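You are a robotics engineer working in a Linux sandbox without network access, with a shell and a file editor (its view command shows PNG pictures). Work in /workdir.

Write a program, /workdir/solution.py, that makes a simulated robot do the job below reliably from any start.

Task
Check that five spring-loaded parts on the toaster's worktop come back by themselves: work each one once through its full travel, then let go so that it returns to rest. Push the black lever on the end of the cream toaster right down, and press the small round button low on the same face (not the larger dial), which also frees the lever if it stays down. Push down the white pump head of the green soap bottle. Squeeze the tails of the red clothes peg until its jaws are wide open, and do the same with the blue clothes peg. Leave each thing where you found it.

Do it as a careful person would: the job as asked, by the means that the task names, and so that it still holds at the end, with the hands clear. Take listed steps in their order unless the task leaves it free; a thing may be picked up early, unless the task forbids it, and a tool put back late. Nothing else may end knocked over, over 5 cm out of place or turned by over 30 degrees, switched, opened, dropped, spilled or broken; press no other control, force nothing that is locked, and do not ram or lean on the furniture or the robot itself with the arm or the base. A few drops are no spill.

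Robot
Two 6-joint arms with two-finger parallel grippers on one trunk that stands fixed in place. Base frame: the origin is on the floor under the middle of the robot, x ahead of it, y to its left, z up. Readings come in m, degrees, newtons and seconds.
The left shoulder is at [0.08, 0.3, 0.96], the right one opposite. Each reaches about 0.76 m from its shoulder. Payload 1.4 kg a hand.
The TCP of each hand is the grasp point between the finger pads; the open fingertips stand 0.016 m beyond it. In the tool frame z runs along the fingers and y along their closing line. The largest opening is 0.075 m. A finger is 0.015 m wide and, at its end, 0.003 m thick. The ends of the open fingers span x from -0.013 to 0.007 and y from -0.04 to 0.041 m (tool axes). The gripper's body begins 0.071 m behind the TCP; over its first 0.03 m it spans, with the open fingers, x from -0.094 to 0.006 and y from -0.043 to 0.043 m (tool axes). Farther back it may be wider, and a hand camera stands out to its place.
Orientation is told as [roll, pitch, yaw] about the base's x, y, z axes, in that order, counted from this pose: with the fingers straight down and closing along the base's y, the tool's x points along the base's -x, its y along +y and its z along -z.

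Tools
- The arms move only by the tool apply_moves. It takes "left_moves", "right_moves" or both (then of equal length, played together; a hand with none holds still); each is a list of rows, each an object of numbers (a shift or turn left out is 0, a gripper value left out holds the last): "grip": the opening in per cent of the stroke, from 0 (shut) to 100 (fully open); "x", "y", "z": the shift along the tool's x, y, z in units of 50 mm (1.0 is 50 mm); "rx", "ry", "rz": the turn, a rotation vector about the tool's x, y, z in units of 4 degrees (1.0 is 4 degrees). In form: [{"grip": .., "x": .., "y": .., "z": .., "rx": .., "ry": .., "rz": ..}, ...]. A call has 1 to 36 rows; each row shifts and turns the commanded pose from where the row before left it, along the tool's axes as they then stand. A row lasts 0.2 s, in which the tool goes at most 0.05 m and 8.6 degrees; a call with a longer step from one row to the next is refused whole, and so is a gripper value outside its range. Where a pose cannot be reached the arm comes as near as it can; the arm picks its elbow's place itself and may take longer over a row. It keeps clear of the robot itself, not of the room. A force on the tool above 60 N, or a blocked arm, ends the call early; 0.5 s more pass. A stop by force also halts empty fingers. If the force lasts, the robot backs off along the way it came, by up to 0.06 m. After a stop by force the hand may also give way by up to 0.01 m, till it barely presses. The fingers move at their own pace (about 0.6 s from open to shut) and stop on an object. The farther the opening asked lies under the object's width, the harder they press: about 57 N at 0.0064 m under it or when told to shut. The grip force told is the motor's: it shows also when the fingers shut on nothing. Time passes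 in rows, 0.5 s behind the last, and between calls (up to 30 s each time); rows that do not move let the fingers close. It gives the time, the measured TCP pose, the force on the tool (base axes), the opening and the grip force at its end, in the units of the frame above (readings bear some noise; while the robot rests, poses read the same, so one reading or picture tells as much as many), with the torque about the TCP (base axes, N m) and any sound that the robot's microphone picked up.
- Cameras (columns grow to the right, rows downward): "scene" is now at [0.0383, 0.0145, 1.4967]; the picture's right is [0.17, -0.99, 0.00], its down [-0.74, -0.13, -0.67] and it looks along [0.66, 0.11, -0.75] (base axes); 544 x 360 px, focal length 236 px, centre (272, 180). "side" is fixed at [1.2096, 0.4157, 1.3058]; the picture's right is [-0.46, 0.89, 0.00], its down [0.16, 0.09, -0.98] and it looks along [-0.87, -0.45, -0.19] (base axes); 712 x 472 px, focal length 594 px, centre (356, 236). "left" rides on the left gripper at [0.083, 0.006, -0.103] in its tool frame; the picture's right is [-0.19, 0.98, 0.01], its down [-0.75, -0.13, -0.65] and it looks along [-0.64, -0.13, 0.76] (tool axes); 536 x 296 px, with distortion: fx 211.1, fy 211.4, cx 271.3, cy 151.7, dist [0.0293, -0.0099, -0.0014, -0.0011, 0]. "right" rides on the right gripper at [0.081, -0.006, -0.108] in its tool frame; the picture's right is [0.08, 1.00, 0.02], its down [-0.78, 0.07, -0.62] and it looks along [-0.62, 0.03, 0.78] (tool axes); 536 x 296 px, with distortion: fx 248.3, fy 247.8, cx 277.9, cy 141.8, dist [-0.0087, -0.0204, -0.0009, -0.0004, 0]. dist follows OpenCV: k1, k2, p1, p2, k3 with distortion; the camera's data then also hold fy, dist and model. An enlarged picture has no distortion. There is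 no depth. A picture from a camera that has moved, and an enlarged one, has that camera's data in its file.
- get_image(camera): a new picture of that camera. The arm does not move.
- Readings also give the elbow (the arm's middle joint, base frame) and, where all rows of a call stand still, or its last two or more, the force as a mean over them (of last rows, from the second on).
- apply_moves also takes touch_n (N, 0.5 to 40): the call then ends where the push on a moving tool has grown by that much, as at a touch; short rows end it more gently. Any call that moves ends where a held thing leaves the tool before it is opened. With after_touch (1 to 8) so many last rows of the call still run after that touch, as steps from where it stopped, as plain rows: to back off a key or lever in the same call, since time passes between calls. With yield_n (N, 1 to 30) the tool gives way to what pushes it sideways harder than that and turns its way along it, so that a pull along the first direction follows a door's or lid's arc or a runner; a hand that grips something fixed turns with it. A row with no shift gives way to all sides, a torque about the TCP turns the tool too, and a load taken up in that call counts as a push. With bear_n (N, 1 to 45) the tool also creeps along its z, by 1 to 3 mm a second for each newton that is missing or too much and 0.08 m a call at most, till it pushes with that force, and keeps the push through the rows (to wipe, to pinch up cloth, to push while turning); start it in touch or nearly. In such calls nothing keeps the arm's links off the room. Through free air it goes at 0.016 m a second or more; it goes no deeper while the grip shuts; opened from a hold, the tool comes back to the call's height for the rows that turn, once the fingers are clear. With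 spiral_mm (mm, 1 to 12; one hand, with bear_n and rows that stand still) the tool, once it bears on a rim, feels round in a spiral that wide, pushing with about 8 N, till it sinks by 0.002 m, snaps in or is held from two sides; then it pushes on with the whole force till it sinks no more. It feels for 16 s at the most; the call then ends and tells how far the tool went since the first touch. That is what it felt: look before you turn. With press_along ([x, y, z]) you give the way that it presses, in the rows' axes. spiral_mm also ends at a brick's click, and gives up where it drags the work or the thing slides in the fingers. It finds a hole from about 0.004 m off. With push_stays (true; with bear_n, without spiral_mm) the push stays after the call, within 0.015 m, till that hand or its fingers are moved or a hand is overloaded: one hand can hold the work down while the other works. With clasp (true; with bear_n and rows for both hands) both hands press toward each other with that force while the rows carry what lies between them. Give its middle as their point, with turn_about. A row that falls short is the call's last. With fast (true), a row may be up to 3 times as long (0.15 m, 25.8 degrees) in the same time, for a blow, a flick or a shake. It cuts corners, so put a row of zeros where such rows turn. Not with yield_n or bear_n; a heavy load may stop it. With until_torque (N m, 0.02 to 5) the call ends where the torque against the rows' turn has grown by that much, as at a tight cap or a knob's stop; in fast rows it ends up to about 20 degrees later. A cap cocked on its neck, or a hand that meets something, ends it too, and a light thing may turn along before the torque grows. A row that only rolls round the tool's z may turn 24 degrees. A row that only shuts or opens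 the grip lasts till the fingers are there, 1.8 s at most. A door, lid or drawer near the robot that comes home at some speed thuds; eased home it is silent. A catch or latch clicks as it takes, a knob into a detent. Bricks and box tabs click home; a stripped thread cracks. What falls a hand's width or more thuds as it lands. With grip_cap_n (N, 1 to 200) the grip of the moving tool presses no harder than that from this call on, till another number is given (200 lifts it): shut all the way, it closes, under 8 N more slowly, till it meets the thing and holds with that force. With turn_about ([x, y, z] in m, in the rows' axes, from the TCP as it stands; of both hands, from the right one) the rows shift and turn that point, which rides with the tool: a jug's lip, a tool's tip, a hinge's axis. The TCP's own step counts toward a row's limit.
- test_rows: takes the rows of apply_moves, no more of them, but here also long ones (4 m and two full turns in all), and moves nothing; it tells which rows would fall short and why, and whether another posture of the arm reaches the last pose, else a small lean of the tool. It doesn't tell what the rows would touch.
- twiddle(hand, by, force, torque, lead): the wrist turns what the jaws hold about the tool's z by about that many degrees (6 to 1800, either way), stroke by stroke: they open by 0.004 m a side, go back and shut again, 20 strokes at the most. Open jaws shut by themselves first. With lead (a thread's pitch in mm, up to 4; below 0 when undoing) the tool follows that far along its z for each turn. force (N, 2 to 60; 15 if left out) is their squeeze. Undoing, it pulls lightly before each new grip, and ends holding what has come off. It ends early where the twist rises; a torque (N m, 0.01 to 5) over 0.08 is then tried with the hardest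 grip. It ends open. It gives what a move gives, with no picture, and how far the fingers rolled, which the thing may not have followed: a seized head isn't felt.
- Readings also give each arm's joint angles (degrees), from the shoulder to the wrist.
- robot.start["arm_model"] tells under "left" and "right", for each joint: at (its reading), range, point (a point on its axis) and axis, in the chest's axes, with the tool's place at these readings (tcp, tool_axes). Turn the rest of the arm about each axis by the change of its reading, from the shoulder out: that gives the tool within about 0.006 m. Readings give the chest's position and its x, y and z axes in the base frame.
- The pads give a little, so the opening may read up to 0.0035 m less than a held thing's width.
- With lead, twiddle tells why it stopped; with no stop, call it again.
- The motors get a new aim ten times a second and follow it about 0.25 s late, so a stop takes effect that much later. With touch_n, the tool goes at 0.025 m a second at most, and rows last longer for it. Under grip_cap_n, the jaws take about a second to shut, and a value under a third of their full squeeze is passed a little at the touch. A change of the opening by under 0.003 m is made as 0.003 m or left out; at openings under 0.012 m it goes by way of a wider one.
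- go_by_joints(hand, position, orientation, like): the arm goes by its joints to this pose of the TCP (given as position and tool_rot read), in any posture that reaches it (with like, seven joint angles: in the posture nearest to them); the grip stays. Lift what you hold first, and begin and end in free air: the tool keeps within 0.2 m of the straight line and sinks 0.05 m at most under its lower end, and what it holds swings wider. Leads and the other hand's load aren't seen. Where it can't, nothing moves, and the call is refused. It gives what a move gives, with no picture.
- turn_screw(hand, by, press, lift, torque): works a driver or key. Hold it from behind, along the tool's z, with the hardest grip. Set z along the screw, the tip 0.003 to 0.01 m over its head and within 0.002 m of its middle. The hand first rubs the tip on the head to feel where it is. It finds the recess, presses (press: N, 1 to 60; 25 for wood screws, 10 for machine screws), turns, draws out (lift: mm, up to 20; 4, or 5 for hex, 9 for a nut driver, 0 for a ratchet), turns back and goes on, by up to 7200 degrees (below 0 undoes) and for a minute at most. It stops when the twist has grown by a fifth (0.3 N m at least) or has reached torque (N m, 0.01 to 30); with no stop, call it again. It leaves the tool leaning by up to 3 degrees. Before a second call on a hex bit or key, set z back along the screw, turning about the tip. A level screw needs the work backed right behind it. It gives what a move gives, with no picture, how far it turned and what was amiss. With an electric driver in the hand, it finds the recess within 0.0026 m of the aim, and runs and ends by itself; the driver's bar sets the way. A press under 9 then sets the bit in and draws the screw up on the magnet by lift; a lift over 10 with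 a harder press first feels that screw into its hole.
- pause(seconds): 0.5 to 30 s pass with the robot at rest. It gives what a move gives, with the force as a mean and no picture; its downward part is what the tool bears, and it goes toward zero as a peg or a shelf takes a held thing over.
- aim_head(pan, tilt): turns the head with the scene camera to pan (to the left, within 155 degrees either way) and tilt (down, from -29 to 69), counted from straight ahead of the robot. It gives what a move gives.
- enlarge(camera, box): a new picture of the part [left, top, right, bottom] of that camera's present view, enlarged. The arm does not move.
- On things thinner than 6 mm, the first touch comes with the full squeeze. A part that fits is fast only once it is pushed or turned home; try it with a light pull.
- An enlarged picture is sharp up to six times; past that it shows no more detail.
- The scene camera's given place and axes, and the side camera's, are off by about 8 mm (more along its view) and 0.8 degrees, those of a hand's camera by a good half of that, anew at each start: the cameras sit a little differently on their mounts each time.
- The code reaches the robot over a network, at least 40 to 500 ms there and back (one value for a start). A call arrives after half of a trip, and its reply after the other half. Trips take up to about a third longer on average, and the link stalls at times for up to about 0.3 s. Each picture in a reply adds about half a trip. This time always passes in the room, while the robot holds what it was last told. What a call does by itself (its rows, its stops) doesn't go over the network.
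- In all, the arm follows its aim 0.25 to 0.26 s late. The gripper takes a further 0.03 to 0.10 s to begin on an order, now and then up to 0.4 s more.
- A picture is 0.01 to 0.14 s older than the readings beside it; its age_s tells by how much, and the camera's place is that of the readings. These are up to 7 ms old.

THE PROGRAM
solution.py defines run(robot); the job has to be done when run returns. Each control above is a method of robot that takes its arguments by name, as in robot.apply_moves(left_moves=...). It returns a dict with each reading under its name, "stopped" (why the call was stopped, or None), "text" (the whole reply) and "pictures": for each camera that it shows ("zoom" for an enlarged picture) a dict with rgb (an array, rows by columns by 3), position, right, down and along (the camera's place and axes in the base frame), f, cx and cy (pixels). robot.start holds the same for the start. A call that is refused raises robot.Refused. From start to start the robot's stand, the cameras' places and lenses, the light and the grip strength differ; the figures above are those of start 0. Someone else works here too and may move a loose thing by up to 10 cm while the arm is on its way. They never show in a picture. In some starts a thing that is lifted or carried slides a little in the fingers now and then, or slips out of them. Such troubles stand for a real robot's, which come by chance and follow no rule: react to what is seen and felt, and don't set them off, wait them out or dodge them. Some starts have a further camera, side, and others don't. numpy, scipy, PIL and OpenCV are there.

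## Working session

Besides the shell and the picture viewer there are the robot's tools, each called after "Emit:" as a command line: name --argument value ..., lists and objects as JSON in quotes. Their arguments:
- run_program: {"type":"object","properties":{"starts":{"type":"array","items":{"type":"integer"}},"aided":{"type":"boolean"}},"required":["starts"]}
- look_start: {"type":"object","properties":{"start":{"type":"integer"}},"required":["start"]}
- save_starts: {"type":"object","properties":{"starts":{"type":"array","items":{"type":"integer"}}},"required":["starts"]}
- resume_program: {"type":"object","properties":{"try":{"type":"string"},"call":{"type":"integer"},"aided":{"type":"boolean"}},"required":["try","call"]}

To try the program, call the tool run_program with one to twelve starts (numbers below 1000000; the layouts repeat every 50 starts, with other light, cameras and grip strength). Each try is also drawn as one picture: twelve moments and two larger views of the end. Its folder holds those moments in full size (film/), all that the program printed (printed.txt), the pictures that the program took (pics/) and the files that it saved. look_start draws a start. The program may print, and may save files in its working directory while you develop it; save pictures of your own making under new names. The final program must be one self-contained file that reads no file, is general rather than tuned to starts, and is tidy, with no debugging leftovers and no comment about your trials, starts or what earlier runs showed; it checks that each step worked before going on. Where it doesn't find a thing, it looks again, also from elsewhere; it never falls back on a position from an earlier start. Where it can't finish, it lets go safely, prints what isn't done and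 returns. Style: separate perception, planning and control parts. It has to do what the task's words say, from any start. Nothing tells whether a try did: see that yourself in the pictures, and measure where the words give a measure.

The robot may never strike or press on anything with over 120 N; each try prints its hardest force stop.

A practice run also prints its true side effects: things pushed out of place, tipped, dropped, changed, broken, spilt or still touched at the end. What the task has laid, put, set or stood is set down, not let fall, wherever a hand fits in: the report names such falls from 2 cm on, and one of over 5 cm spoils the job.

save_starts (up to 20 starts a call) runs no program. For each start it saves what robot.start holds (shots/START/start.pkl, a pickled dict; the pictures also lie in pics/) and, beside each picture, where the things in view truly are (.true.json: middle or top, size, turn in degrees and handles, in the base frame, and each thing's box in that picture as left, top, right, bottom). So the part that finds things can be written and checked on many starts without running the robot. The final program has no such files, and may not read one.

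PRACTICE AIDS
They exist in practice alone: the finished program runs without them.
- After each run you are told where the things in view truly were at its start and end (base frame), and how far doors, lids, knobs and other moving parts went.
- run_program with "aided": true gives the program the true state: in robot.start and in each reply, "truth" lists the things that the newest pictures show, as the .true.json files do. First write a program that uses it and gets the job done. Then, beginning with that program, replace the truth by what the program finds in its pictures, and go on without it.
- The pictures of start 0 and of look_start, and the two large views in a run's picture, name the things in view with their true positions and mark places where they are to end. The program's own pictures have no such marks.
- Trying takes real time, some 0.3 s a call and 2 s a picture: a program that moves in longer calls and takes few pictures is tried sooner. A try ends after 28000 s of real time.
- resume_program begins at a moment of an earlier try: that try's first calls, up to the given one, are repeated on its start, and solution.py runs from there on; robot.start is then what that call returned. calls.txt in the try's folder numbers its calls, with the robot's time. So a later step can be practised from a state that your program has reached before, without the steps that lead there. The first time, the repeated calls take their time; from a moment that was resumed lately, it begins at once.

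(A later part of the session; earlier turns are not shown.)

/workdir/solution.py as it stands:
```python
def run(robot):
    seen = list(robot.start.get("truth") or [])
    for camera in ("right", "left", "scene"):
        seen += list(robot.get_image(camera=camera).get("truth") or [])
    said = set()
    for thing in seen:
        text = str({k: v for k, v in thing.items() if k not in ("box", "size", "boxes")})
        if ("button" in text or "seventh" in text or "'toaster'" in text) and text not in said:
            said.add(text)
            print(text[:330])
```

Emit:
resume_program --try "089_start150053" --call 66 --aided true

```text
start 150053: the program ran to its end; ended at 92 s after 3 calls; force stops 0; side effects: toaster cancel is still touched; picture: runs/091_start150053/film.png
truly, at the start (base frame, m): toaster lever middle [0.611, -0.262, 1.041], slid to -0.0 (shut 0.0, open 0.076); washing-up liquid pump head middle [0.533, 0.039, 1.079], slid to -0.0 (shut 0.0, open 0.016); seventh clothes peg jaw middle [0.447, 0.02, 0.92], turned to -0.0 degrees (shut 0.0, open 16.0); ninth clothes peg jaw middle [0.431, -0.15, 0.92], turned to -0.0 degrees (shut 0.0, open 16.0); toaster browning dial middle [0.517, -0.198, 0.953], turned to 100.0 degrees (shut 0.0, open 250.0); clothes peg middle [0.436, -0.143, 0.92], turned 60.0 degrees; clothes peg middle [0.455, 0.017, 0.92], turned -11.0 degrees; toaster middle [0.631, -0.286, 1.01], turned -140.0 degrees; washing-up liquid pump middle [0.549, 0.048, 0.982], turned -61.0 degrees; saucepan middle [0.758, 0.255, 0.964], turned -158.0 degrees; hood isolator switch middle [0.64, -0.512, 1.211], turned to 0.0 degrees (shut 0.0, open 50.0); fridge isolator switch middle [0.671, -0.486,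 1.211], turned to 0.0 degrees (shut 0.0, open 50.0)
truly, at the end (base frame, m): toaster lever middle [0.611, -0.262, 1.041], slid to -0.0 (shut 0.0, open 0.076); toaster cancel button middle [0.567, -0.163, 0.953], slid to 0.002 (shut 0.0, open 0.002); washing-up liquid pump head middle [0.533, 0.039, 1.079], slid to -0.0 (shut 0.0, open 0.016); seventh clothes peg jaw middle [0.447, 0.02, 0.92], turned to -0.0 degrees (shut 0.0, open 16.0); toaster browning dial middle [0.517, -0.198, 0.953], turned to 100.0 degrees (shut 0.0, open 250.0); clothes peg middle [0.436, -0.143, 0.92], turned 60.0 degrees; toaster middle [0.631, -0.286, 1.01], turned -140.0 degrees; washing-up liquid pump middle [0.549, 0.048, 0.982], turned -61.0 degrees; clothes peg middle [0.455, 0.017, 0.92], turned -11.0 degrees; kettle switch middle [0.85, 0.017, 0.953], turned to 0.0 degrees (shut 0.0, open 14.0); toaster plug middle [0.884, -0.32, 1.085], turned -140.0 degrees; kettle middle [0.931, -0.041, 1.029], turned -140.0 degrees; dishwasher isolator switch middle [0.732, -0.434, 1.211], turned to 0.0 degrees (shut 0.0, open 50.0); kettle base middle [0.955, -0.021, 0.926], turned -140.0 degrees; fridge isolator switch middle [0.671, -0.486, 1.211], turned to 0.0 degrees (shut 0.0, open 50.0); hood isolator switch middle [0.64, -0.512, 1.211], turned to 0.0 degrees (shut 0.0, open 50.0)
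truly, parts that move: toaster lever slides from 0 (shut) to 76 (open) mm: -0 at the start, -0 to 76 on the way, -0 at the end; washing-up liquid pump head slides from 0 (shut) to 16 (open) mm: -0 at the start, -0 to -0 on the way, -0 at the end; seventh clothes peg jaw turns from 0 (shut) to 16 (open) degrees: -0 at the start, -0 to -0 on the way, -0 at the end; ninth clothes peg jaw turns from 0 (shut) to 16 (open) degrees: -0 at the start, -0 to -0 on the way, -0 at the end; toaster browning dial turns from 0 (shut) to 250 (open) degrees: 100 at the start, 100 to 100 on the way, 100 at the end; hood isolator switch turns from 0 (shut) to 50 (open) degrees: 0 at the start, 0 to 0 on the way, 0 at the end; fridge isolator switch turns from 0 (shut) to 50 (open) degrees: 0 at the start, 0 to 0 on the way, 0 at the end; oven isolator switch turns from 0 (shut) to 50 (open) degrees: 0 at the start, 0 to 0 on the way, 0 at the end
{'name': 'seventh clothes peg jaw', 'centre': [0.447, 0.02, 0.92], 'moves': 'turns', 'axis': [0.0, 0.0, 1.0], 'pivot': [0.451, 0.02, 0.915], 'now': -0.0, 'shut_open': [0.0, 16.0]}
{'name': 'toaster', 'centre': [0.631, -0.286, 1.01], 'yaw': -140.0, 'tilt': 0, 'foot_top_z': [0.915, 1.105]}
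{'name': 'toaster cancel button', 'centre': [0.567, -0.163, 0.953], 'handles': [[0.566, -0.162, 0.953]], 'moves': 'slides', 'axis': [0.65, -0.76, 0.0], 'now': 0.002, 'shut_open': [0.0, 0.002]}
```

```bash
cd /workdir && cp solution_final_v13.py solution.py && md5sum solution.py
```

```text
4024c44bafcf149bea97f87810c91c4b  solution.py
```

```bash
cd /workdir; cmp solution.py solution_final_v13.py && echo same
```

```text
same
```

Emit:
run_program --starts '[46871,558281,254669,283779,676613,52092,797170,79989,102538,156606,69640,351108]'

```text
start 46871: the program ran to its end; ended at 273 s after 185 calls; force stops 0; side effects: none; picture: runs/092_start46871/film.png
truly, at the start (base frame, m): toaster lever middle [0.654, -0.197, 1.027], slid to -0.0 (shut 0.0, open 0.076); washing-up liquid pump head middle [0.644, 0.136, 1.065], slid to -0.0 (shut 0.0, open 0.016); seventh clothes peg jaw middle [0.515, 0.057, 0.906], turned to -0.0 degrees (shut 0.0, open 16.0); ninth clothes peg jaw middle [0.496, -0.011, 0.906], turned to -0.0 degrees (shut 0.0, open 16.0); toaster browning dial middle [0.56, -0.133, 0.939], turned to 100.0 degrees (shut 0.0, open 250.0); clothes peg middle [0.52, 0.066, 0.906], turned 66.0 degrees; toaster middle [0.674, -0.22, 0.996], turned -139.0 degrees; clothes peg middle [0.5, -0.003, 0.906], turned 66.0 degrees; washing-up liquid pump middle [0.662, 0.133, 0.969], turned -100.0 degrees; baking cupboard right door middle [0.444, 0.081, 0.5], turned to 0.0 degrees (shut 0.0, open 100.0); hood isolator switch middle [0.684, -0.447, 1.197], turned to 0.0 degrees (shut 0.0, open 50.0)
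truly, at the end (base frame, m): toaster lever middle [0.654, -0.197, 1.027], slid to -0.0 (shut 0.0, open 0.076); washing-up liquid pump head middle [0.644, 0.136, 1.065], slid to -0.0 (shut 0.0, open 0.016); seventh clothes peg jaw middle [0.515, 0.057, 0.906], turned to -0.0 degrees (shut 0.0, open 16.0); ninth clothes peg jaw middle [0.496, -0.012, 0.906], turned to -0.0 degrees (shut 0.0, open 16.0); toaster browning dial middle [0.56, -0.133, 0.939], turned to 100.0 degrees (shut 0.0, open 250.0); toaster middle [0.674, -0.22, 0.996], turned -139.0 degrees; clothes peg middle [0.519, 0.065, 0.906], turned 66.0 degrees; hood isolator switch middle [0.684, -0.447, 1.197], turned to 0.0 degrees (shut 0.0, open 50.0); fridge isolator switch middle [0.714, -0.421, 1.197], turned to 0.0 degrees (shut 0.0, open 50.0); washing-up liquid pump middle [0.662, 0.133, 0.969], turned -99.0 degrees; clothes peg middle [0.501, -0.003, 0.906], turned 67.0 degrees; oven isolator switch middle [0.745, -0.394, 1.197], turned to 0.0 degrees (shut 0.0, open 50.0)
truly, parts that move: toaster lever slides from 0 (shut) to 76 (open) mm: -0 at the start, -0 to 75.9 on the way, -0 at the end; washing-up liquid pump head slides from 0 (shut) to 16 (open) mm: -0 at the start, -0 to 16 on the way, -0 at the end; seventh clothes peg jaw turns from 0 (shut) to 16 (open) degrees: -0 at the start, -0 to 16 on the way, -0 at the end; ninth clothes peg jaw turns from 0 (shut) to 16 (open) degrees: -0 at the start, -0 to 16 on the way, -0 at the end; toaster browning dial turns from 0 (shut) to 250 (open) degrees: 100 at the start, 100 to 100 on the way, 100 at the end; baking cupboard right door turns from 0 (shut) to 100 (open) degrees: 0 at the start, 0 to 0 on the way, 0 at the end; hood isolator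 switch turns from 0 (shut) to 50 (open) degrees: 0 at the start, 0 to 0 on the way, 0 at the end; fridge isolator switch turns from 0 (shut) to 50 (open) degrees: 0 at the start, 0 to 0 on the way, 0 at the end
All five parts came back.

start 558281: the program ran to its end; ended at 284 s after 184 calls; force stops 0; side effects: none; picture: runs/092_start558281/film.png
truly, at the start (base frame, m): toaster lever middle [0.654, -0.116, 1.033], slid to -0.0 (shut 0.0, open 0.076); washing-up liquid pump head middle [0.499, 0.215, 1.07], slid to -0.0 (shut 0.0, open 0.016); seventh clothes peg jaw middle [0.453, 0.115, 0.912], turned to -0.0 degrees (shut 0.0, open 16.0); ninth clothes peg jaw middle [0.442, -0.002, 0.912], turned to -0.0 degrees (shut 0.0, open 16.0); washing-up liquid pump middle [0.503, 0.233, 0.974], turned -12.0 degrees; clothes peg middle [0.462, 0.116, 0.912], turned 12.0 degrees; toaster browning dial middle [0.55, -0.073, 0.944], turned to 100.0 degrees (shut 0.0, open 250.0); clothes peg middle [0.443, 0.008, 0.912], turned 88.0 degrees; toaster middle [0.679, -0.136, 1.001], turned -128.0 degrees; baking cupboard right door middle [0.394, 0.114, 0.505], turned to 0.0 degrees (shut 0.0, open 100.0)
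truly, at the end (base frame, m): toaster lever middle [0.654, -0.116, 1.033], slid to -0.0 (shut 0.0, open 0.076); toaster cancel button middle [0.59, -0.028, 0.944], slid to -0.0 (shut 0.0, open 0.002); washing-up liquid pump head middle [0.499, 0.215, 1.07], slid to -0.0 (shut 0.0, open 0.016); seventh clothes peg jaw middle [0.452, 0.116, 0.912], turned to -0.0 degrees (shut 0.0, open 16.0); ninth clothes peg jaw middle [0.441, -0.004, 0.912], turned to -0.0 degrees (shut 0.0, open 16.0); washing-up liquid pump middle [0.503, 0.233, 0.974], turned -12.0 degrees; clothes peg middle [0.462, 0.117, 0.912], turned 13.0 degrees; toaster browning dial middle [0.55, -0.073, 0.944], turned to 100.0 degrees (shut 0.0, open 250.0); clothes peg middle [0.442, 0.006, 0.912], turned 89.0 degrees; toaster middle [0.679, -0.136, 1.001], turned -128.0 degrees; hood isolator switch middle [0.733, -0.356, 1.202], turned to 0.0 degrees (shut 0.0, open 50.0); fridge isolator switch middle [0.758, -0.324, 1.202], turned to 0.0 degrees (shut 0.0, open 50.0); saucepan middle [0.741, 0.327, 0.955], turned -124.0 degrees; saucepan lid middle [0.787, 0.396, 1.022], turned -124.0 degrees
truly, parts that move: toaster lever slides from 0 (shut) to 76 (open) mm: -0 at the start, -0 to 76 on the way, -0 at the end; washing-up liquid pump head slides from 0 (shut) to 16 (open) mm: -0 at the start, -0 to 16 on the way, -0 at the end; seventh clothes peg jaw turns from 0 (shut) to 16 (open) degrees: -0 at the start, -0 to 16 on the way, -0 at the end; ninth clothes peg jaw turns from 0 (shut) to 16 (open) degrees: -0 at the start, -0 to 16 on the way, -0 at the end; toaster browning dial turns from 0 (shut) to 250 (open) degrees: 100 at the start, 100 to 100 on the way, 100 at the end; baking cupboard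 right door turns from 0 (shut) to 100 (open) degrees: 0 at the start, 0 to 0 on the way, 0 at the end; hood isolator switch turns from 0 (shut) to 50 (open) degrees: 0 at the start, 0 to 0 on the way, 0 at the end; fridge isolator switch turns from 0 (shut) to 50 (open) degrees: 0 at the start, 0 to 0 on the way, 0 at the end
All five parts came back.

start 254669: the program ran to its end; ended at 233 s after 178 calls; force stops 0; side effects: none; picture: runs/092_start254669/film.png
truly, at the start (base frame, m): toaster lever middle [0.648, -0.18, 1.034], slid to -0.0 (shut 0.0, open 0.076); washing-up liquid pump head middle [0.543, 0.157, 1.072], slid to -0.0 (shut 0.0, open 0.016); seventh clothes peg jaw middle [0.575, 0.059, 0.913], turned to -0.0 degrees (shut 0.0, open 16.0); ninth clothes peg jaw middle [0.471, -0.026, 0.913], turned to -0.0 degrees (shut 0.0, open 16.0); washing-up liquid pump middle [0.561, 0.16, 0.975], turned -80.0 degrees; toaster browning dial middle [0.551, -0.12, 0.946], turned to 100.0 degrees (shut 0.0, open 250.0); clothes peg middle [0.47, -0.017, 0.913], turned 102.0 degrees; clothes peg middle [0.576, 0.068, 0.913], turned 88.0 degrees; toaster middle [0.669, -0.202, 1.003], turned -137.0 degrees; baking cupboard right door middle [0.427, 0.09, 0.507], turned to 0.0 degrees (shut 0.0, open 100.0); saucepan middle [0.773, 0.257, 0.957], turned -168.0 degrees; hood isolator switch middle [0.687, -0.428, 1.204], turned to 0.0 degrees (shut 0.0, open 50.0)
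truly, at the end (base frame, m): toaster lever middle [0.648, -0.18, 1.034], slid to -0.0 (shut 0.0, open 0.076); toaster cancel button middle [0.598, -0.082, 0.946], slid to -0.0 (shut 0.0, open 0.002); washing-up liquid pump head middle [0.543, 0.157, 1.072], slid to -0.0 (shut 0.0, open 0.016); seventh clothes peg jaw middle [0.575, 0.056, 0.913], turned to -0.0 degrees (shut 0.0, open 16.0); ninth clothes peg jaw middle [0.472, -0.028, 0.913], turned to -0.0 degrees (shut 0.0, open 16.0); washing-up liquid pump middle [0.561, 0.16, 0.975], turned -80.0 degrees; toaster browning dial middle [0.551, -0.12, 0.946], turned to 100.0 degrees (shut 0.0, open 250.0); toaster middle [0.669, -0.202, 1.003], turned -137.0 degrees; hood isolator switch middle [0.687, -0.428, 1.204], turned to 0.0 degrees (shut 0.0, open 50.0); clothes peg middle [0.471, -0.019, 0.913], turned 102.0 degrees; clothes peg middle [0.576, 0.065, 0.913], turned 89.0 degrees; fridge isolator switch middle [0.717, -0.401, 1.204], turned to 0.0 degrees (shut 0.0, open 50.0); oven isolator switch middle [0.746, -0.374, 1.204], turned to 0.0 degrees (shut 0.0, open 50.0); dishwasher isolator switch middle [0.775, -0.347, 1.204], turned to 0.0 degrees (shut 0.0, open 50.0)
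truly, parts that move: toaster lever slides from 0 (shut) to 76 (open) mm: -0 at the start, -0 to 76 on the way, -0 at the end; washing-up liquid pump head slides from 0 (shut) to 16 (open) mm: -0 at the start, -0 to 16 on the way, -0 at the end; seventh clothes peg jaw turns from 0 (shut) to 16 (open) degrees: -0 at the start, -0 to 16 on the way, -0 at the end; ninth clothes peg jaw turns from 0 (shut) to 16 (open) degrees: -0 at the start, -0 to 16 on the way, -0 at the end; toaster browning dial turns from 0 (shut) to 250 (open) degrees: 100 at the start, 100 to 100 on the way, 100 at the end; baking cupboard right door turns from 0 (shut) to 100 (open) degrees: 0 at the start, 0 to 0 on the way, 0 at the end; hood isolator switch turns from 0 (shut) to 50 (open) degrees: 0 at the start, 0 to 0 on the way, 0 at the end; fridge isolator switch turns from 0 (shut) to 50 (open) degrees: 0 at the start, 0 to 0 on the way, 0 at the end
All five parts came back.

start 283779: the program ran to its end; ended at 274 s after 173 calls; force stops 0; side effects: none; picture: runs/092_start283779/film.png
truly, at the start (base frame, m): toaster lever middle [0.644, -0.187, 1.042], slid to -0.0 (shut 0.0, open 0.076); toaster cancel button middle [0.59, -0.091, 0.954], slid to -0.0 (shut 0.0, open 0.002); washing-up liquid pump head middle [0.54, 0.126, 1.08], slid to -0.0 (shut 0.0, open 0.016); seventh clothes peg jaw middle [0.489, 0.053, 0.921], turned to -0.0 degrees (shut 0.0, open 16.0); ninth clothes peg jaw middle [0.469, -0.026, 0.921], turned to -0.0 degrees (shut 0.0, open 16.0); washing-up liquid pump middle [0.546, 0.143, 0.983], turned -18.0 degrees; clothes peg middle [0.491, 0.062, 0.921], turned 85.0 degrees; toaster browning dial middle [0.545, -0.131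, 0.954], turned to 100.0 degrees (shut 0.0, open 250.0); clothes peg middle [0.473, -0.018, 0.921], turned 71.0 degrees; toaster middle [0.666, -0.209, 1.011], turned -135.0 degrees; saucepan middle [0.768, 0.309, 0.964], turned 179.0 degrees; baking cupboard right door middle [0.414, 0.074, 0.515], turned to 0.0 degrees (shut 0.0, open 100.0)
truly, at the end (base frame, m): toaster lever middle [0.644, -0.187, 1.042], slid to -0.0 (shut 0.0, open 0.076); toaster cancel button middle [0.59, -0.091, 0.954], slid to -0.0 (shut 0.0, open 0.002); washing-up liquid pump head middle [0.54, 0.126, 1.08], slid to -0.0 (shut 0.0, open 0.016); seventh clothes peg jaw middle [0.492, 0.059, 0.921], turned to -0.0 degrees (shut 0.0, open 16.0); ninth clothes peg jaw middle [0.468, -0.026, 0.921], turned to -0.0 degrees (shut 0.0, open 16.0); washing-up liquid pump middle [0.546, 0.143, 0.983], turned -19.0 degrees; toaster browning dial middle [0.545, -0.131, 0.954], turned to 100.0 degrees (shut 0.0, open 250.0); clothes peg middle [0.494, 0.068, 0.921], turned 84.0 degrees; toaster middle [0.666, -0.209, 1.011], turned -135.0 degrees; hood isolator switch middle [0.692, -0.434, 1.212], turned to 0.0 degrees (shut 0.0, open 50.0); clothes peg middle [0.472, -0.018, 0.921], turned 72.0 degrees; fridge isolator switch middle [0.721, -0.406, 1.212], turned to 0.0 degrees (shut 0.0, open 50.0); oven isolator switch middle [0.749, -0.378, 1.212], turned to 0.0 degrees (shut 0.0, open 50.0); dishwasher isolator switch middle [0.777, -0.35, 1.212], turned to 0.0 degrees (shut 0.0, open 50.0)
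truly, parts that move: toaster lever slides from 0 (shut) to 76 (open) mm: -0 at the start, -0 to 76 on the way, -0 at the end; toaster cancel button slides from 0 (shut) to 2 (open) mm: -0 at the start, -0 to 2 on the way, -0 at the end; washing-up liquid pump head slides from 0 (shut) to 16 (open) mm: -0 at the start, -0 to 16 on the way, -0 at the end; seventh clothes peg jaw turns from 0 (shut) to 16 (open) degrees: -0 at the start, -0 to 16 on the way, -0 at the end; ninth clothes peg jaw turns from 0 (shut) to 16 (open) degrees: -0 at the start, -0 to 16 on the way, -0 at the end; toaster browning dial turns from 0 (shut) to 250 (open) degrees: 100 at the start, 100 to 100 on the way, 100 at the end; baking cupboard right door turns from 0 (shut) to 100 (open) degrees: 0 at the start, 0 to 0 on the way, 0 at the end; hood isolator switch turns from 0 (shut) to 50 (open) degrees: 0 at the start, 0 to 0 on the way, 0 at the end
All five parts came back.

start 676613: the program ran to its end; ended at 475 s after 321 calls; force stops 0; side effects: none; picture: runs/092_start676613/film.png
truly, at the start (base frame, m): toaster lever middle [0.639, -0.238, 1.036], slid to -0.0 (shut 0.0, open 0.076); washing-up liquid pump head middle [0.579, 0.068, 1.074], slid to -0.0 (shut 0.0, open 0.016); seventh clothes peg jaw middle [0.587, -0.01, 0.915], turned to -0.0 degrees (shut 0.0, open 16.0); ninth clothes peg jaw middle [0.412, -0.142, 0.915], turned to -0.0 degrees (shut 0.0, open 16.0); clothes peg middle [0.412, -0.133, 0.915], turned 91.0 degrees; toaster browning dial middle [0.542, -0.179, 0.948], turned to 100.0 degrees (shut 0.0, open 250.0); washing-up liquid pump middle [0.584, 0.085, 0.978], turned -18.0 degrees; clothes peg middle [0.596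, -0.01, 0.915], turned 7.0 degrees; toaster middle [0.66, -0.26, 1.005], turned -137.0 degrees; saucepan middle [0.759, 0.18, 0.959], turned -115.0 degrees; saucepan lid middle [0.795, 0.255, 1.025], turned -115.0 degrees
truly, at the end (base frame, m): toaster lever middle [0.639, -0.238, 1.036], slid to -0.0 (shut 0.0, open 0.076); toaster cancel button middle [0.588, -0.14, 0.948], slid to -0.0 (shut 0.0, open 0.002); washing-up liquid pump head middle [0.586, 0.079, 1.074], slid to -0.0 (shut 0.0, open 0.016); seventh clothes peg jaw middle [0.598, -0.02, 0.915], turned to -0.0 degrees (shut 0.0, open 16.0); ninth clothes peg jaw middle [0.411, -0.141, 0.915], turned to -0.0 degrees (shut 0.0, open 16.0); clothes peg middle [0.412, -0.132, 0.915], turned 91.0 degrees; toaster browning dial middle [0.542, -0.179, 0.948], turned to 100.0 degrees (shut 0.0, open 250.0); toaster middle [0.66, -0.26, 1.005], turned -137.0 degrees; washing-up liquid pump middle [0.593, 0.096, 0.978], turned -20.0 degrees; hood isolator switch middle [0.681, -0.486, 1.206], turned to 0.0 degrees (shut 0.0, open 50.0); fridge isolator switch middle [0.71, -0.458, 1.206], turned to 0.0 degrees (shut 0.0, open 50.0); oven isolator switch middle [0.739, -0.431, 1.206], turned to 0.0 degrees (shut 0.0, open 50.0)
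truly, parts that move: toaster lever slides from 0 (shut) to 76 (open) mm: -0 at the start, -0 to 76 on the way, -0 at the end; washing-up liquid pump head slides from 0 (shut) to 16 (open) mm: -0 at the start, -0 to 16 on the way, -0 at the end; seventh clothes peg jaw turns from 0 (shut) to 16 (open) degrees: -0 at the start, -0 to 16 on the way, -0 at the end; ninth clothes peg jaw turns from 0 (shut) to 16 (open) degrees: -0 at the start, -0 to 16 on the way, -0 at the end; toaster browning dial turns from 0 (shut) to 250 (open) degrees: 100 at the start, 100 to 100 on the way, 100 at the end; hood isolator switch turns from 0 (shut) to 50 (open) degrees: 0 at the start, 0 to 0 on the way, 0 at the end; fridge isolator switch turns from 0 (shut) to 50 (open) degrees: 0 at the start, 0 to 0 on the way, 0 at the end; toaster cancel button slides from 0 (shut) to 2 (open) mm: -0 at the start, -0 to 2 on the way, -0 at the end
red peg's place: it does not yet lie as it was found
red peg's place: it does not yet lie as it was found
red peg's place: a move ended early: stopped in row 3 (left hand): the held thing left the tool; the commanded pose is now the measured one
red peg's place: it does not yet lie as it was found
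red peg's place: it does not yet lie as it was found
Not done: red peg's place

start 52092: the program ran to its end; ended at 282 s after 172 calls; force stops 0; side effects: none; picture: runs/092_start52092/film.png
truly, at the start (base frame, m): toaster lever middle [0.671, -0.17, 1.042], slid to -0.0 (shut 0.0, open 0.076); toaster cancel button middle [0.607, -0.08, 0.954], slid to -0.0 (shut 0.0, open 0.002); washing-up liquid pump head middle [0.502, 0.161, 1.08], slid to -0.0 (shut 0.0, open 0.016); seventh clothes peg jaw middle [0.546, 0.041, 0.921], turned to -0.0 degrees (shut 0.0, open 16.0); ninth clothes peg jaw middle [0.48, -0.106, 0.921], turned to -0.0 degrees (shut 0.0, open 16.0); washing-up liquid pump middle [0.517, 0.172, 0.984], turned -55.0 degrees; clothes peg middle [0.48, -0.097, 0.921], turned 98.0 degrees; toaster browning dial middle [0.567, -0.125, 0.954], turned to 100.0 degrees (shut 0.0, open 250.0); clothes peg middle [0.548, 0.05, 0.921], turned 83.0 degrees; toaster middle [0.695, -0.189, 1.011], turned -129.0 degrees; saucepan middle [0.692, 0.345, 0.965], turned -142.0 degrees; saucepan lid middle [0.758, 0.397, 1.031], turned -142.0 degrees; baking cupboard right door middle [0.413, 0.064, 0.515], turned to 0.0 degrees (shut 0.0, open 100.0)
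truly, at the end (base frame, m): toaster lever middle [0.671, -0.17, 1.042], slid to -0.0 (shut 0.0, open 0.076); toaster cancel button middle [0.607, -0.08, 0.954], slid to -0.0 (shut 0.0, open 0.002); washing-up liquid pump head middle [0.503, 0.162, 1.08], slid to -0.0 (shut 0.0, open 0.016); seventh clothes peg jaw middle [0.546, 0.043, 0.921], turned to -0.0 degrees (shut 0.0, open 16.0); ninth clothes peg jaw middle [0.48, -0.11, 0.921], turned to -0.0 degrees (shut 0.0, open 16.0); washing-up liquid pump middle [0.517, 0.172, 0.984], turned -55.0 degrees; clothes peg middle [0.479, -0.1, 0.921], turned 98.0 degrees; toaster browning dial middle [0.567, -0.125, 0.954], turned to 100.0 degrees (shut 0.0, open 250.0); toaster middle [0.695, -0.189, 1.011], turned -129.0 degrees; clothes peg middle [0.548, 0.052, 0.921], turned 84.0 degrees; saucepan middle [0.692, 0.345, 0.965], turned -142.0 degrees; saucepan lid middle [0.758, 0.397, 1.031], turned -142.0 degrees; hood isolator switch middle [0.746, -0.41, 1.212], turned to 0.0 degrees (shut 0.0, open 50.0); fridge isolator switch middle [0.772, -0.379, 1.212], turned to 0.0 degrees (shut 0.0, open 50.0)
truly, parts that move: toaster lever slides from 0 (shut) to 76 (open) mm: -0 at the start, -0 to 75.9 on the way, -0 at the end; toaster cancel button slides from 0 (shut) to 2 (open) mm: -0 at the start, -0 to 2 on the way, -0 at the end; washing-up liquid pump head slides from 0 (shut) to 16 (open) mm: -0 at the start, -0 to 16 on the way, -0 at the end; seventh clothes peg jaw turns from 0 (shut) to 16 (open) degrees: -0 at the start, -0 to 16 on the way, -0 at the end; ninth clothes peg jaw turns from 0 (shut) to 16 (open) degrees: -0 at the start, -0 to 16 on the way, -0 at the end; toaster browning dial turns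 from 0 (shut) to 250 (open) degrees: 100 at the start, 100 to 100 on the way, 100 at the end; baking cupboard right door turns from 0 (shut) to 100 (open) degrees: 0 at the start, 0 to 0 on the way, 0 at the end; hood isolator switch turns from 0 (shut) to 50 (open) degrees: 0 at the start, 0 to 0 on the way, 0 at the end
All five parts came back.

start 797170: the program ran to its end; ended at 268 s after 185 calls; force stops 0; side effects: none; picture: runs/092_start797170/film.png
truly, at the start (base frame, m): toaster lever middle [0.586, -0.285, 1.044], slid to -0.0 (shut 0.0, open 0.076); toaster cancel button middle [0.544, -0.183, 0.956], slid to -0.0 (shut 0.0, open 0.002); washing-up liquid pump head middle [0.551, 0.029, 1.082], slid to -0.0 (shut 0.0, open 0.016); seventh clothes peg jaw middle [0.5, -0.055, 0.923], turned to -0.0 degrees (shut 0.0, open 16.0); ninth clothes peg jaw middle [0.427, -0.081, 0.923], turned to -0.0 degrees (shut 0.0, open 16.0); toaster browning dial middle [0.495, -0.217, 0.956], turned to 100.0 degrees (shut 0.0, open 250.0); washing-up liquid pump middle [0.566, 0.038, 0.986], turned -62.0 degrees; clothes peg middle [0.429, -0.072, 0.923], turned 82.0 degrees; toaster middle [0.606, -0.309, 1.013], turned -142.0 degrees; clothes peg middle [0.503, -0.047, 0.923], turned 77.0 degrees
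truly, at the end (base frame, m): toaster lever middle [0.586, -0.285, 1.044], slid to -0.0 (shut 0.0, open 0.076); toaster cancel button middle [0.544, -0.183, 0.956], slid to -0.0 (shut 0.0, open 0.002); washing-up liquid pump head middle [0.551, 0.029, 1.082], slid to -0.0 (shut 0.0, open 0.016); seventh clothes peg jaw middle [0.502, -0.051, 0.923], turned to -0.0 degrees (shut 0.0, open 16.0); ninth clothes peg jaw middle [0.426, -0.08, 0.923], turned to -0.0 degrees (shut 0.0, open 16.0); toaster browning dial middle [0.495, -0.217, 0.956], turned to 100.0 degrees (shut 0.0, open 250.0); toaster middle [0.606, -0.309, 1.013], turned -142.0 degrees; clothes peg middle [0.429, -0.071, 0.923], turned 80.0 degrees; hood isolator switch middle [0.606, -0.536, 1.214], turned to 0.0 degrees (shut 0.0, open 50.0); fridge isolator switch middle [0.638, -0.511, 1.214], turned to 0.0 degrees (shut 0.0, open 50.0); clothes peg middle [0.505, -0.042, 0.923], turned 73.0 degrees; oven isolator switch middle [0.669, -0.486, 1.214], turned to 0.0 degrees (shut 0.0, open 50.0); washing-up liquid pump middle [0.566, 0.038, 0.986], turned -62.0 degrees; dishwasher isolator switch middle [0.7, -0.462, 1.214], turned to 0.0 degrees (shut 0.0, open 50.0)
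truly, parts that move: toaster lever slides from 0 (shut) to 76 (open) mm: -0 at the start, -0 to 76 on the way, -0 at the end; toaster cancel button slides from 0 (shut) to 2 (open) mm: -0 at the start, -0 to 2 on the way, -0 at the end; washing-up liquid pump head slides from 0 (shut) to 16 (open) mm: -0 at the start, -0 to 16 on the way, -0 at the end; seventh clothes peg jaw turns from 0 (shut) to 16 (open) degrees: -0 at the start, -0 to 16 on the way, -0 at the end; ninth clothes peg jaw turns from 0 (shut) to 16 (open) degrees: -0 at the start, -0 to 16 on the way, -0 at the end; toaster browning dial turns from 0 (shut) to 250 (open) degrees: 100 at the start, 100 to 100 on the way, 100 at the end; hood isolator switch turns from 0 (shut) to 50 (open) degrees: 0 at the start, 0 to 0 on the way, 0 at the end; fridge isolator switch turns from 0 (shut) to 50 (open) degrees: 0 at the start, 0 to 0 on the way, 0 at the end
All five parts came back.

start 79989: the program ran to its end; ended at 277 s after 185 calls; force stops 0; side effects: none; picture: runs/092_start79989/film.png
truly, at the start (base frame, m): toaster lever middle [0.647, -0.146, 1.041], slid to -0.0 (shut 0.0, open 0.076); toaster cancel button middle [0.584, -0.056, 0.953], slid to -0.0 (shut 0.0, open 0.002); washing-up liquid pump head middle [0.511, 0.194, 1.079], slid to -0.0 (shut 0.0, open 0.016); seventh clothes peg jaw middle [0.478, 0.132, 0.92], turned to -0.0 degrees (shut 0.0, open 16.0); ninth clothes peg jaw middle [0.448, -0.003, 0.92], turned to -0.0 degrees (shut 0.0, open 16.0); washing-up liquid pump middle [0.522, 0.208, 0.982], turned -39.0 degrees; clothes peg middle [0.478, 0.141, 0.92], turned 98.0 degrees; toaster browning dial middle [0.543, -0.1, 0.953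], turned to 100.0 degrees (shut 0.0, open 250.0); clothes peg middle [0.457, -0.003, 0.92], turned 10.0 degrees; toaster middle [0.671, -0.166, 1.01], turned -130.0 degrees; saucepan middle [0.706, 0.403, 0.964], turned -142.0 degrees; saucepan lid middle [0.771, 0.454, 1.03], turned -142.0 degrees; baking cupboard right door middle [0.393, 0.091, 0.514], turned to 0.0 degrees (shut 0.0, open 100.0)
truly, at the end (base frame, m): toaster lever middle [0.647, -0.146, 1.041], slid to -0.0 (shut 0.0, open 0.076); toaster cancel button middle [0.584, -0.056, 0.953], slid to -0.0 (shut 0.0, open 0.002); washing-up liquid pump head middle [0.511, 0.194, 1.079], slid to -0.0 (shut 0.0, open 0.016); seventh clothes peg jaw middle [0.477, 0.129, 0.92], turned to -0.0 degrees (shut 0.0, open 16.0); ninth clothes peg jaw middle [0.443, -0.003, 0.92], turned to -0.0 degrees (shut 0.0, open 16.0); washing-up liquid pump middle [0.522, 0.208, 0.982], turned -39.0 degrees; clothes peg middle [0.476, 0.138, 0.92], turned 103.0 degrees; toaster browning dial middle [0.543, -0.1, 0.953], turned to 100.0 degrees (shut 0.0, open 250.0); toaster middle [0.671, -0.166, 1.01], turned -130.0 degrees; clothes peg middle [0.452, -0.003, 0.92], turned 11.0 degrees; saucepan middle [0.706, 0.403, 0.964], turned -142.0 degrees; saucepan lid middle [0.771, 0.454, 1.03], turned -142.0 degrees
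truly, parts that move: toaster lever slides from 0 (shut) to 76 (open) mm: -0 at the start, -0 to 76 on the way, -0 at the end; toaster cancel button slides from 0 (shut) to 2 (open) mm: -0 at the start, -0 to 2 on the way, -0 at the end; washing-up liquid pump head slides from 0 (shut) to 16 (open) mm: -0 at the start, -0 to 16 on the way, -0 at the end; seventh clothes peg jaw turns from 0 (shut) to 16 (open) degrees: -0 at the start, -0 to 16 on the way, -0 at the end; ninth clothes peg jaw turns from 0 (shut) to 16 (open) degrees: -0 at the start, -0 to 16 on the way, -0 at the end; toaster browning dial turns from 0 (shut) to 250 (open) degrees: 100 at the start, 100 to 100 on the way, 100 at the end; baking cupboard right door turns from 0 (shut) to 100 (open) degrees: 0 at the start, 0 to 0 on the way, 0 at the end; kettle switch turns from 0 (shut) to 14 (open) degrees: 0 at the start, 0 to 0 on the way, 0 at the end
All five parts came back.

start 102538: the program ran to its end; ended at 273 s after 198 calls; force stops 0; side effects: none; picture: runs/092_start102538/film.png
truly, at the start (base frame, m): toaster lever middle [0.647, -0.181, 1.032], slid to -0.0 (shut 0.0, open 0.076); toaster cancel button middle [0.592, -0.086, 0.943], slid to -0.0 (shut 0.0, open 0.002); washing-up liquid pump head middle [0.621, 0.154, 1.069], slid to -0.0 (shut 0.0, open 0.016); seventh clothes peg jaw middle [0.538, 0.039, 0.91], turned to -0.0 degrees (shut 0.0, open 16.0); ninth clothes peg jaw middle [0.448, -0.091, 0.91], turned to -0.0 degrees (shut 0.0, open 16.0); clothes peg middle [0.452, -0.083, 0.91], turned 66.0 degrees; toaster browning dial middle [0.548, -0.126, 0.943], turned to 100.0 degrees (shut 0.0, open 250.0); washing-up liquid pump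 middle [0.637, 0.163, 0.973], turned -60.0 degrees; clothes peg middle [0.538, 0.048, 0.91], turned 99.0 degrees; toaster middle [0.669, -0.203, 1.0], turned -134.0 degrees; saucepan middle [0.757, 0.255, 0.954], turned -87.0 degrees; saucepan lid middle [0.754, 0.339, 1.021], turned -87.0 degrees; baking cupboard right door middle [0.413, 0.076, 0.504], turned to 0.0 degrees (shut 0.0, open 100.0)
truly, at the end (base frame, m): toaster lever middle [0.647, -0.181, 1.032], slid to -0.0 (shut 0.0, open 0.076); toaster cancel button middle [0.592, -0.086, 0.943], slid to -0.0 (shut 0.0, open 0.002); washing-up liquid pump head middle [0.621, 0.154, 1.069], slid to -0.0 (shut 0.0, open 0.016); seventh clothes peg jaw middle [0.536, 0.044, 0.91], turned to -0.0 degrees (shut 0.0, open 16.0); ninth clothes peg jaw middle [0.446, -0.092, 0.91], turned to -0.0 degrees (shut 0.0, open 16.0); clothes peg middle [0.45, -0.085, 0.91], turned 66.0 degrees; toaster browning dial middle [0.548, -0.126, 0.943], turned to 100.0 degrees (shut 0.0, open 250.0); washing-up liquid pump middle [0.637, 0.163, 0.973], turned -61.0 degrees; toaster middle [0.669, -0.203, 1.0], turned -134.0 degrees; hood isolator switch middle [0.7, -0.427, 1.201], turned to 0.0 degrees (shut 0.0, open 50.0); clothes peg middle [0.536, 0.053, 0.91], turned 99.0 degrees; fridge isolator switch middle [0.728, -0.399, 1.201], turned to 0.0 degrees (shut 0.0, open 50.0); saucepan lid middle [0.754, 0.339, 1.021], turned -87.0 degrees; oven isolator switch middle [0.755, -0.37, 1.201], turned to 0.0 degrees (shut 0.0, open 50.0); saucepan middle [0.757, 0.255, 0.954], turned -87.0 degrees
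truly, parts that move: toaster lever slides from 0 (shut) to 76 (open) mm: -0 at the start, -0 to 76 on the way, -0 at the end; toaster cancel button slides from 0 (shut) to 2 (open) mm: -0 at the start, -0 to 2 on the way, -0 at the end; washing-up liquid pump head slides from 0 (shut) to 16 (open) mm: -0 at the start, -0 to 16 on the way, -0 at the end; seventh clothes peg jaw turns from 0 (shut) to 16 (open) degrees: -0 at the start, -0 to 16 on the way, -0 at the end; ninth clothes peg jaw turns from 0 (shut) to 16 (open) degrees: -0 at the start, -0 to 16 on the way, -0 at the end; toaster browning dial turns from 0 (shut) to 250 (open) degrees: 100 at the start, 100 to 100 on the way, 100 at the end; baking cupboard right door turns from 0 (shut) to 100 (open) degrees: 0 at the start, 0 to 0 on the way, 0 at the end; hood isolator switch turns from 0 (shut) to 50 (open) degrees: 0 at the start, 0 to 0 on the way, 0 at the end
All five parts came back.

start 156606: the program ran to its end; ended at 361 s after 199 calls; force stops 1, the hardest at 63 N; side effects: none; picture: runs/092_start156606/film.png
truly, at the start (base frame, m): toaster lever middle [0.655, -0.258, 1.039], slid to -0.0 (shut 0.0, open 0.076); toaster cancel button middle [0.611, -0.157, 0.951], slid to -0.0 (shut 0.0, open 0.002); washing-up liquid pump head middle [0.671, 0.069, 1.077], slid to -0.0 (shut 0.0, open 0.016); seventh clothes peg jaw middle [0.508, -0.009, 0.918], turned to -0.0 degrees (shut 0.0, open 16.0); ninth clothes peg jaw middle [0.42, -0.115, 0.918], turned to -0.0 degrees (shut 0.0, open 16.0); clothes peg middle [0.429, -0.116, 0.918], turned -3.0 degrees; toaster browning dial middle [0.563, -0.192, 0.951], turned to 100.0 degrees (shut 0.0, open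 250.0); clothes peg middle [0.509, 0.0, 0.918], turned 91.0 degrees; washing-up liquid pump middle [0.688, 0.063, 0.981], turned -109.0 degrees; toaster middle [0.675, -0.282, 1.008], turned -141.0 degrees
truly, at the end (base frame, m): toaster lever middle [0.655, -0.258, 1.039], slid to -0.0 (shut 0.0, open 0.076); toaster cancel button middle [0.611, -0.157, 0.951], slid to -0.0 (shut 0.0, open 0.002); washing-up liquid pump head middle [0.671, 0.069, 1.077], slid to -0.0 (shut 0.0, open 0.016); seventh clothes peg jaw middle [0.509, -0.007, 0.918], turned to -0.0 degrees (shut 0.0, open 16.0); ninth clothes peg jaw middle [0.422, -0.115, 0.918], turned to -0.0 degrees (shut 0.0, open 16.0); clothes peg middle [0.431, -0.116, 0.918], turned -3.0 degrees; toaster browning dial middle [0.563, -0.192, 0.951], turned to 100.0 degrees (shut 0.0, open 250.0); toaster middle [0.675, -0.282, 1.008], turned -141.0 degrees; hood isolator switch middle [0.679, -0.508, 1.209], turned to 0.0 degrees (shut 0.0, open 50.0); clothes peg middle [0.509, 0.003, 0.918], turned 92.0 degrees; fridge isolator switch middle [0.71, -0.483, 1.209], turned to 0.0 degrees (shut 0.0, open 50.0); oven isolator switch middle [0.741, -0.458, 1.209], turned to 0.0 degrees (shut 0.0, open 50.0); washing-up liquid pump middle [0.688, 0.064, 0.981], turned -108.0 degrees
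truly, parts that move: toaster lever slides from 0 (shut) to 76 (open) mm: -0 at the start, -0 to 75.4 on the way, -0 at the end; toaster cancel button slides from 0 (shut) to 2 (open) mm: -0 at the start, -0 to 2 on the way, -0 at the end; washing-up liquid pump head slides from 0 (shut) to 16 (open) mm: -0 at the start, -0 to 16 on the way, -0 at the end; seventh clothes peg jaw turns from 0 (shut) to 16 (open) degrees: -0 at the start, -0 to 16 on the way, -0 at the end; ninth clothes peg jaw turns from 0 (shut) to 16 (open) degrees: -0 at the start, -0 to 16 on the way, -0 at the end; toaster browning dial turns from 0 (shut) to 250 (open) degrees: 100 at the start, 100 to 100 on the way, 100 at the end; hood isolator switch turns from 0 (shut) to 50 (open) degrees: 0 at the start, 0 to 0 on the way, 0 at the end; fridge isolator switch turns from 0 (shut) to 50 (open) degrees: 0 at the start, 0 to 0 on the way, 0 at the end
toaster lever: a move ended early: stopped in row 4 (right hand): the force on the tool passed its limit at 63 N (the readings are from after the stop); the commanded pose is now the measured one
All five parts came back.

start 69640: the program ran to its end; ended at 261 s after 171 calls; force stops 1, the hardest at 60 N; side effects: spilled 3 ml or g; picture: runs/092_start69640/film.png
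truly, at the start (base frame, m): toaster lever middle [0.659, -0.121, 1.044], slid to -0.0 (shut 0.0, open 0.076); toaster cancel button middle [0.594, -0.032, 0.956], slid to -0.0 (shut 0.0, open 0.002); washing-up liquid pump head middle [0.578, 0.159, 1.082], slid to -0.0 (shut 0.0, open 0.016); seventh clothes peg jaw middle [0.459, 0.112, 0.923], turned to -0.0 degrees (shut 0.0, open 16.0); ninth clothes peg jaw middle [0.472, 0.034, 0.923], turned to -0.0 degrees (shut 0.0, open 16.0); clothes peg middle [0.464, 0.119, 0.923], turned 68.0 degrees; washing-up liquid pump middle [0.591, 0.172, 0.986], turned -44.0 degrees; clothes peg middle [0.476, 0.041, 0.923], turned 63.0 degrees; toaster browning dial middle [0.554, -0.077, 0.956], turned to 100.0 degrees (shut 0.0, open 250.0); toaster middle [0.683, -0.14, 1.013], turned -128.0 degrees; saucepan middle [0.743, 0.325, 0.967], turned -95.0 degrees; saucepan lid middle [0.751, 0.408, 1.033], turned -95.0 degrees; baking cupboard right door middle [0.399, 0.11, 0.517], turned to 0.0 degrees (shut 0.0, open 100.0)
truly, at the end (base frame, m): toaster lever middle [0.659, -0.121, 1.044], slid to -0.0 (shut 0.0, open 0.076); toaster cancel button middle [0.594, -0.032, 0.956], slid to -0.0 (shut 0.0, open 0.002); washing-up liquid pump head middle [0.578, 0.159, 1.082], slid to -0.0 (shut 0.0, open 0.016); seventh clothes peg jaw middle [0.46, 0.112, 0.923], turned to -0.0 degrees (shut 0.0, open 16.0); ninth clothes peg jaw middle [0.472, 0.037, 0.923], turned to -0.0 degrees (shut 0.0, open 16.0); clothes peg middle [0.464, 0.12, 0.923], turned 68.0 degrees; washing-up liquid pump middle [0.591, 0.172, 0.986], turned -44.0 degrees; clothes peg middle [0.477, 0.044, 0.923], turned 63.0 degrees; toaster browning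 dial middle [0.554, -0.077, 0.956], turned to 100.0 degrees (shut 0.0, open 250.0); toaster middle [0.683, -0.14, 1.013], turned -128.0 degrees; hood isolator switch middle [0.737, -0.36, 1.214], turned to 0.0 degrees (shut 0.0, open 50.0); saucepan lid middle [0.751, 0.408, 1.033], turned -95.0 degrees; saucepan middle [0.743, 0.325, 0.967], turned -95.0 degrees; fridge isolator switch middle [0.762, -0.329, 1.214], turned to 0.0 degrees (shut 0.0, open 50.0)
truly, parts that move: toaster lever slides from 0 (shut) to 76 (open) mm: -0 at the start, -0 to 75.4 on the way, -0 at the end; toaster cancel button slides from 0 (shut) to 2 (open) mm: -0 at the start, -0 to 2 on the way, -0 at the end; washing-up liquid pump head slides from 0 (shut) to 16 (open) mm: -0 at the start, -0 to 16 on the way, -0 at the end; seventh clothes peg jaw turns from 0 (shut) to 16 (open) degrees: -0 at the start, -0 to 16 on the way, -0 at the end; ninth clothes peg jaw turns from 0 (shut) to 16 (open) degrees: -0 at the start, -0 to 16 on the way, -0 at the end; toaster browning dial turns from 0 (shut) to 250 (open) degrees: 100 at the start, 100 to 100 on the way, 100 at the end; baking cupboard right door turns from 0 (shut) to 100 (open) degrees: 0 at the start, 0 to 0 on the way, 0 at the end; hood isolator switch turns from 0 (shut) to 50 (open) degrees: 0 at the start, 0 to 0 on the way, 0 at the end
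toaster lever: a move ended early: stopped in row 4 (right hand): the force on the tool passed its limit at 60 N (the readings are from after the stop); the commanded pose is now the measured one
All five parts came back.

start 351108: the program ran to its end; ended at 270 s after 185 calls; force stops 0; side effects: none; picture: runs/092_start351108/film.png
truly, at the start (base frame, m): toaster lever middle [0.688, -0.265, 1.03], slid to -0.0 (shut 0.0, open 0.076); toaster cancel button middle [0.644, -0.164, 0.942], slid to -0.0 (shut 0.0, open 0.002); washing-up liquid pump head middle [0.63, 0.065, 1.068], slid to -0.0 (shut 0.0, open 0.016); seventh clothes peg jaw middle [0.569, -0.004, 0.909], turned to -0.0 degrees (shut 0.0, open 16.0); ninth clothes peg jaw middle [0.478, -0.149, 0.909], turned to -0.0 degrees (shut 0.0, open 16.0); clothes peg middle [0.486, -0.145, 0.909], turned 33.0 degrees; toaster browning dial middle [0.595, -0.2, 0.942], turned to 100.0 degrees (shut 0.0, open 250.0); washing-up liquid pump middle [0.635, 0.082, 0.971], turned -17.0 degrees; clothes peg middle [0.577, -0.007, 0.909], turned -12.0 degrees; toaster middle [0.708, -0.289, 0.999], turned -140.0 degrees
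truly, at the end (base frame, m): toaster lever middle [0.688, -0.265, 1.03], slid to -0.0 (shut 0.0, open 0.076); toaster cancel button middle [0.644, -0.164, 0.942], slid to -0.0 (shut 0.0, open 0.002); washing-up liquid pump head middle [0.629, 0.065, 1.068], slid to -0.0 (shut 0.0, open 0.016); seventh clothes peg jaw middle [0.568, 0.005, 0.909], turned to -0.0 degrees (shut 0.0, open 16.0); ninth clothes peg jaw middle [0.478, -0.15, 0.909], turned to -0.0 degrees (shut 0.0, open 16.0); clothes peg middle [0.485, -0.146, 0.909], turned 32.0 degrees; toaster browning dial middle [0.595, -0.2, 0.942], turned to 100.0 degrees (shut 0.0, open 250.0); toaster middle [0.708, -0.289, 0.999], turned -140.0 degrees; washing-up liquid pump middle [0.634, 0.082, 0.971], turned -17.0 degrees; hood isolator switch middle [0.714, -0.515, 1.2], turned to 0.0 degrees (shut 0.0, open 50.0); clothes peg middle [0.576, 0.002, 0.909], turned -14.0 degrees; fridge isolator switch middle [0.745, -0.49, 1.2], turned to 0.0 degrees (shut 0.0, open 50.0)
truly, parts that move: toaster lever slides from 0 (shut) to 76 (open) mm: -0 at the start, -0 to 76 on the way, -0 at the end; toaster cancel button slides from 0 (shut) to 2 (open) mm: -0 at the start, -0 to 2 on the way, -0 at the end; washing-up liquid pump head slides from 0 (shut) to 16 (open) mm: -0 at the start, -0 to 16 on the way, -0 at the end; seventh clothes peg jaw turns from 0 (shut) to 16 (open) degrees: -0 at the start, -0 to 16 on the way, -0 at the end; ninth clothes peg jaw turns from 0 (shut) to 16 (open) degrees: -0 at the start, -0 to 16 on the way, -0 at the end; toaster browning dial turns from 0 (shut) to 250 (open) degrees: 100 at the start, 100 to 100 on the way, 100 at the end; hood isolator switch turns from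 0 (shut) to 50 (open) degrees: 0 at the start, 0 to 0 on the way, 0 at the end; fridge isolator switch turns from 0 (shut) to 50 (open) degrees: 0 at the start, 0 to 0 on the way, 0 at the end
All five parts came back.
```

```bash
cd /workdir && md5sum solution.py solution_final_v13.py && ls runs/092_start676613 && cat runs/092_start676613/printed.txt | tail -60
```

```text
4024c44bafcf149bea97f87810c91c4b  solution.py
4024c44bafcf149bea97f87810c91c4b  solution_final_v13.py
calls.txt
film
film.png
pics
printed.txt
solution.py
red peg's place: it does not yet lie as it was found
red peg's place: it does not yet lie as it was found
red peg's place: a move ended early: stopped in row 3 (left hand): the held thing left the tool; the commanded pose is now the measured one
red peg's place: it does not yet lie as it was found
red peg's place: it does not yet lie as it was found
Not done: red peg's place
```

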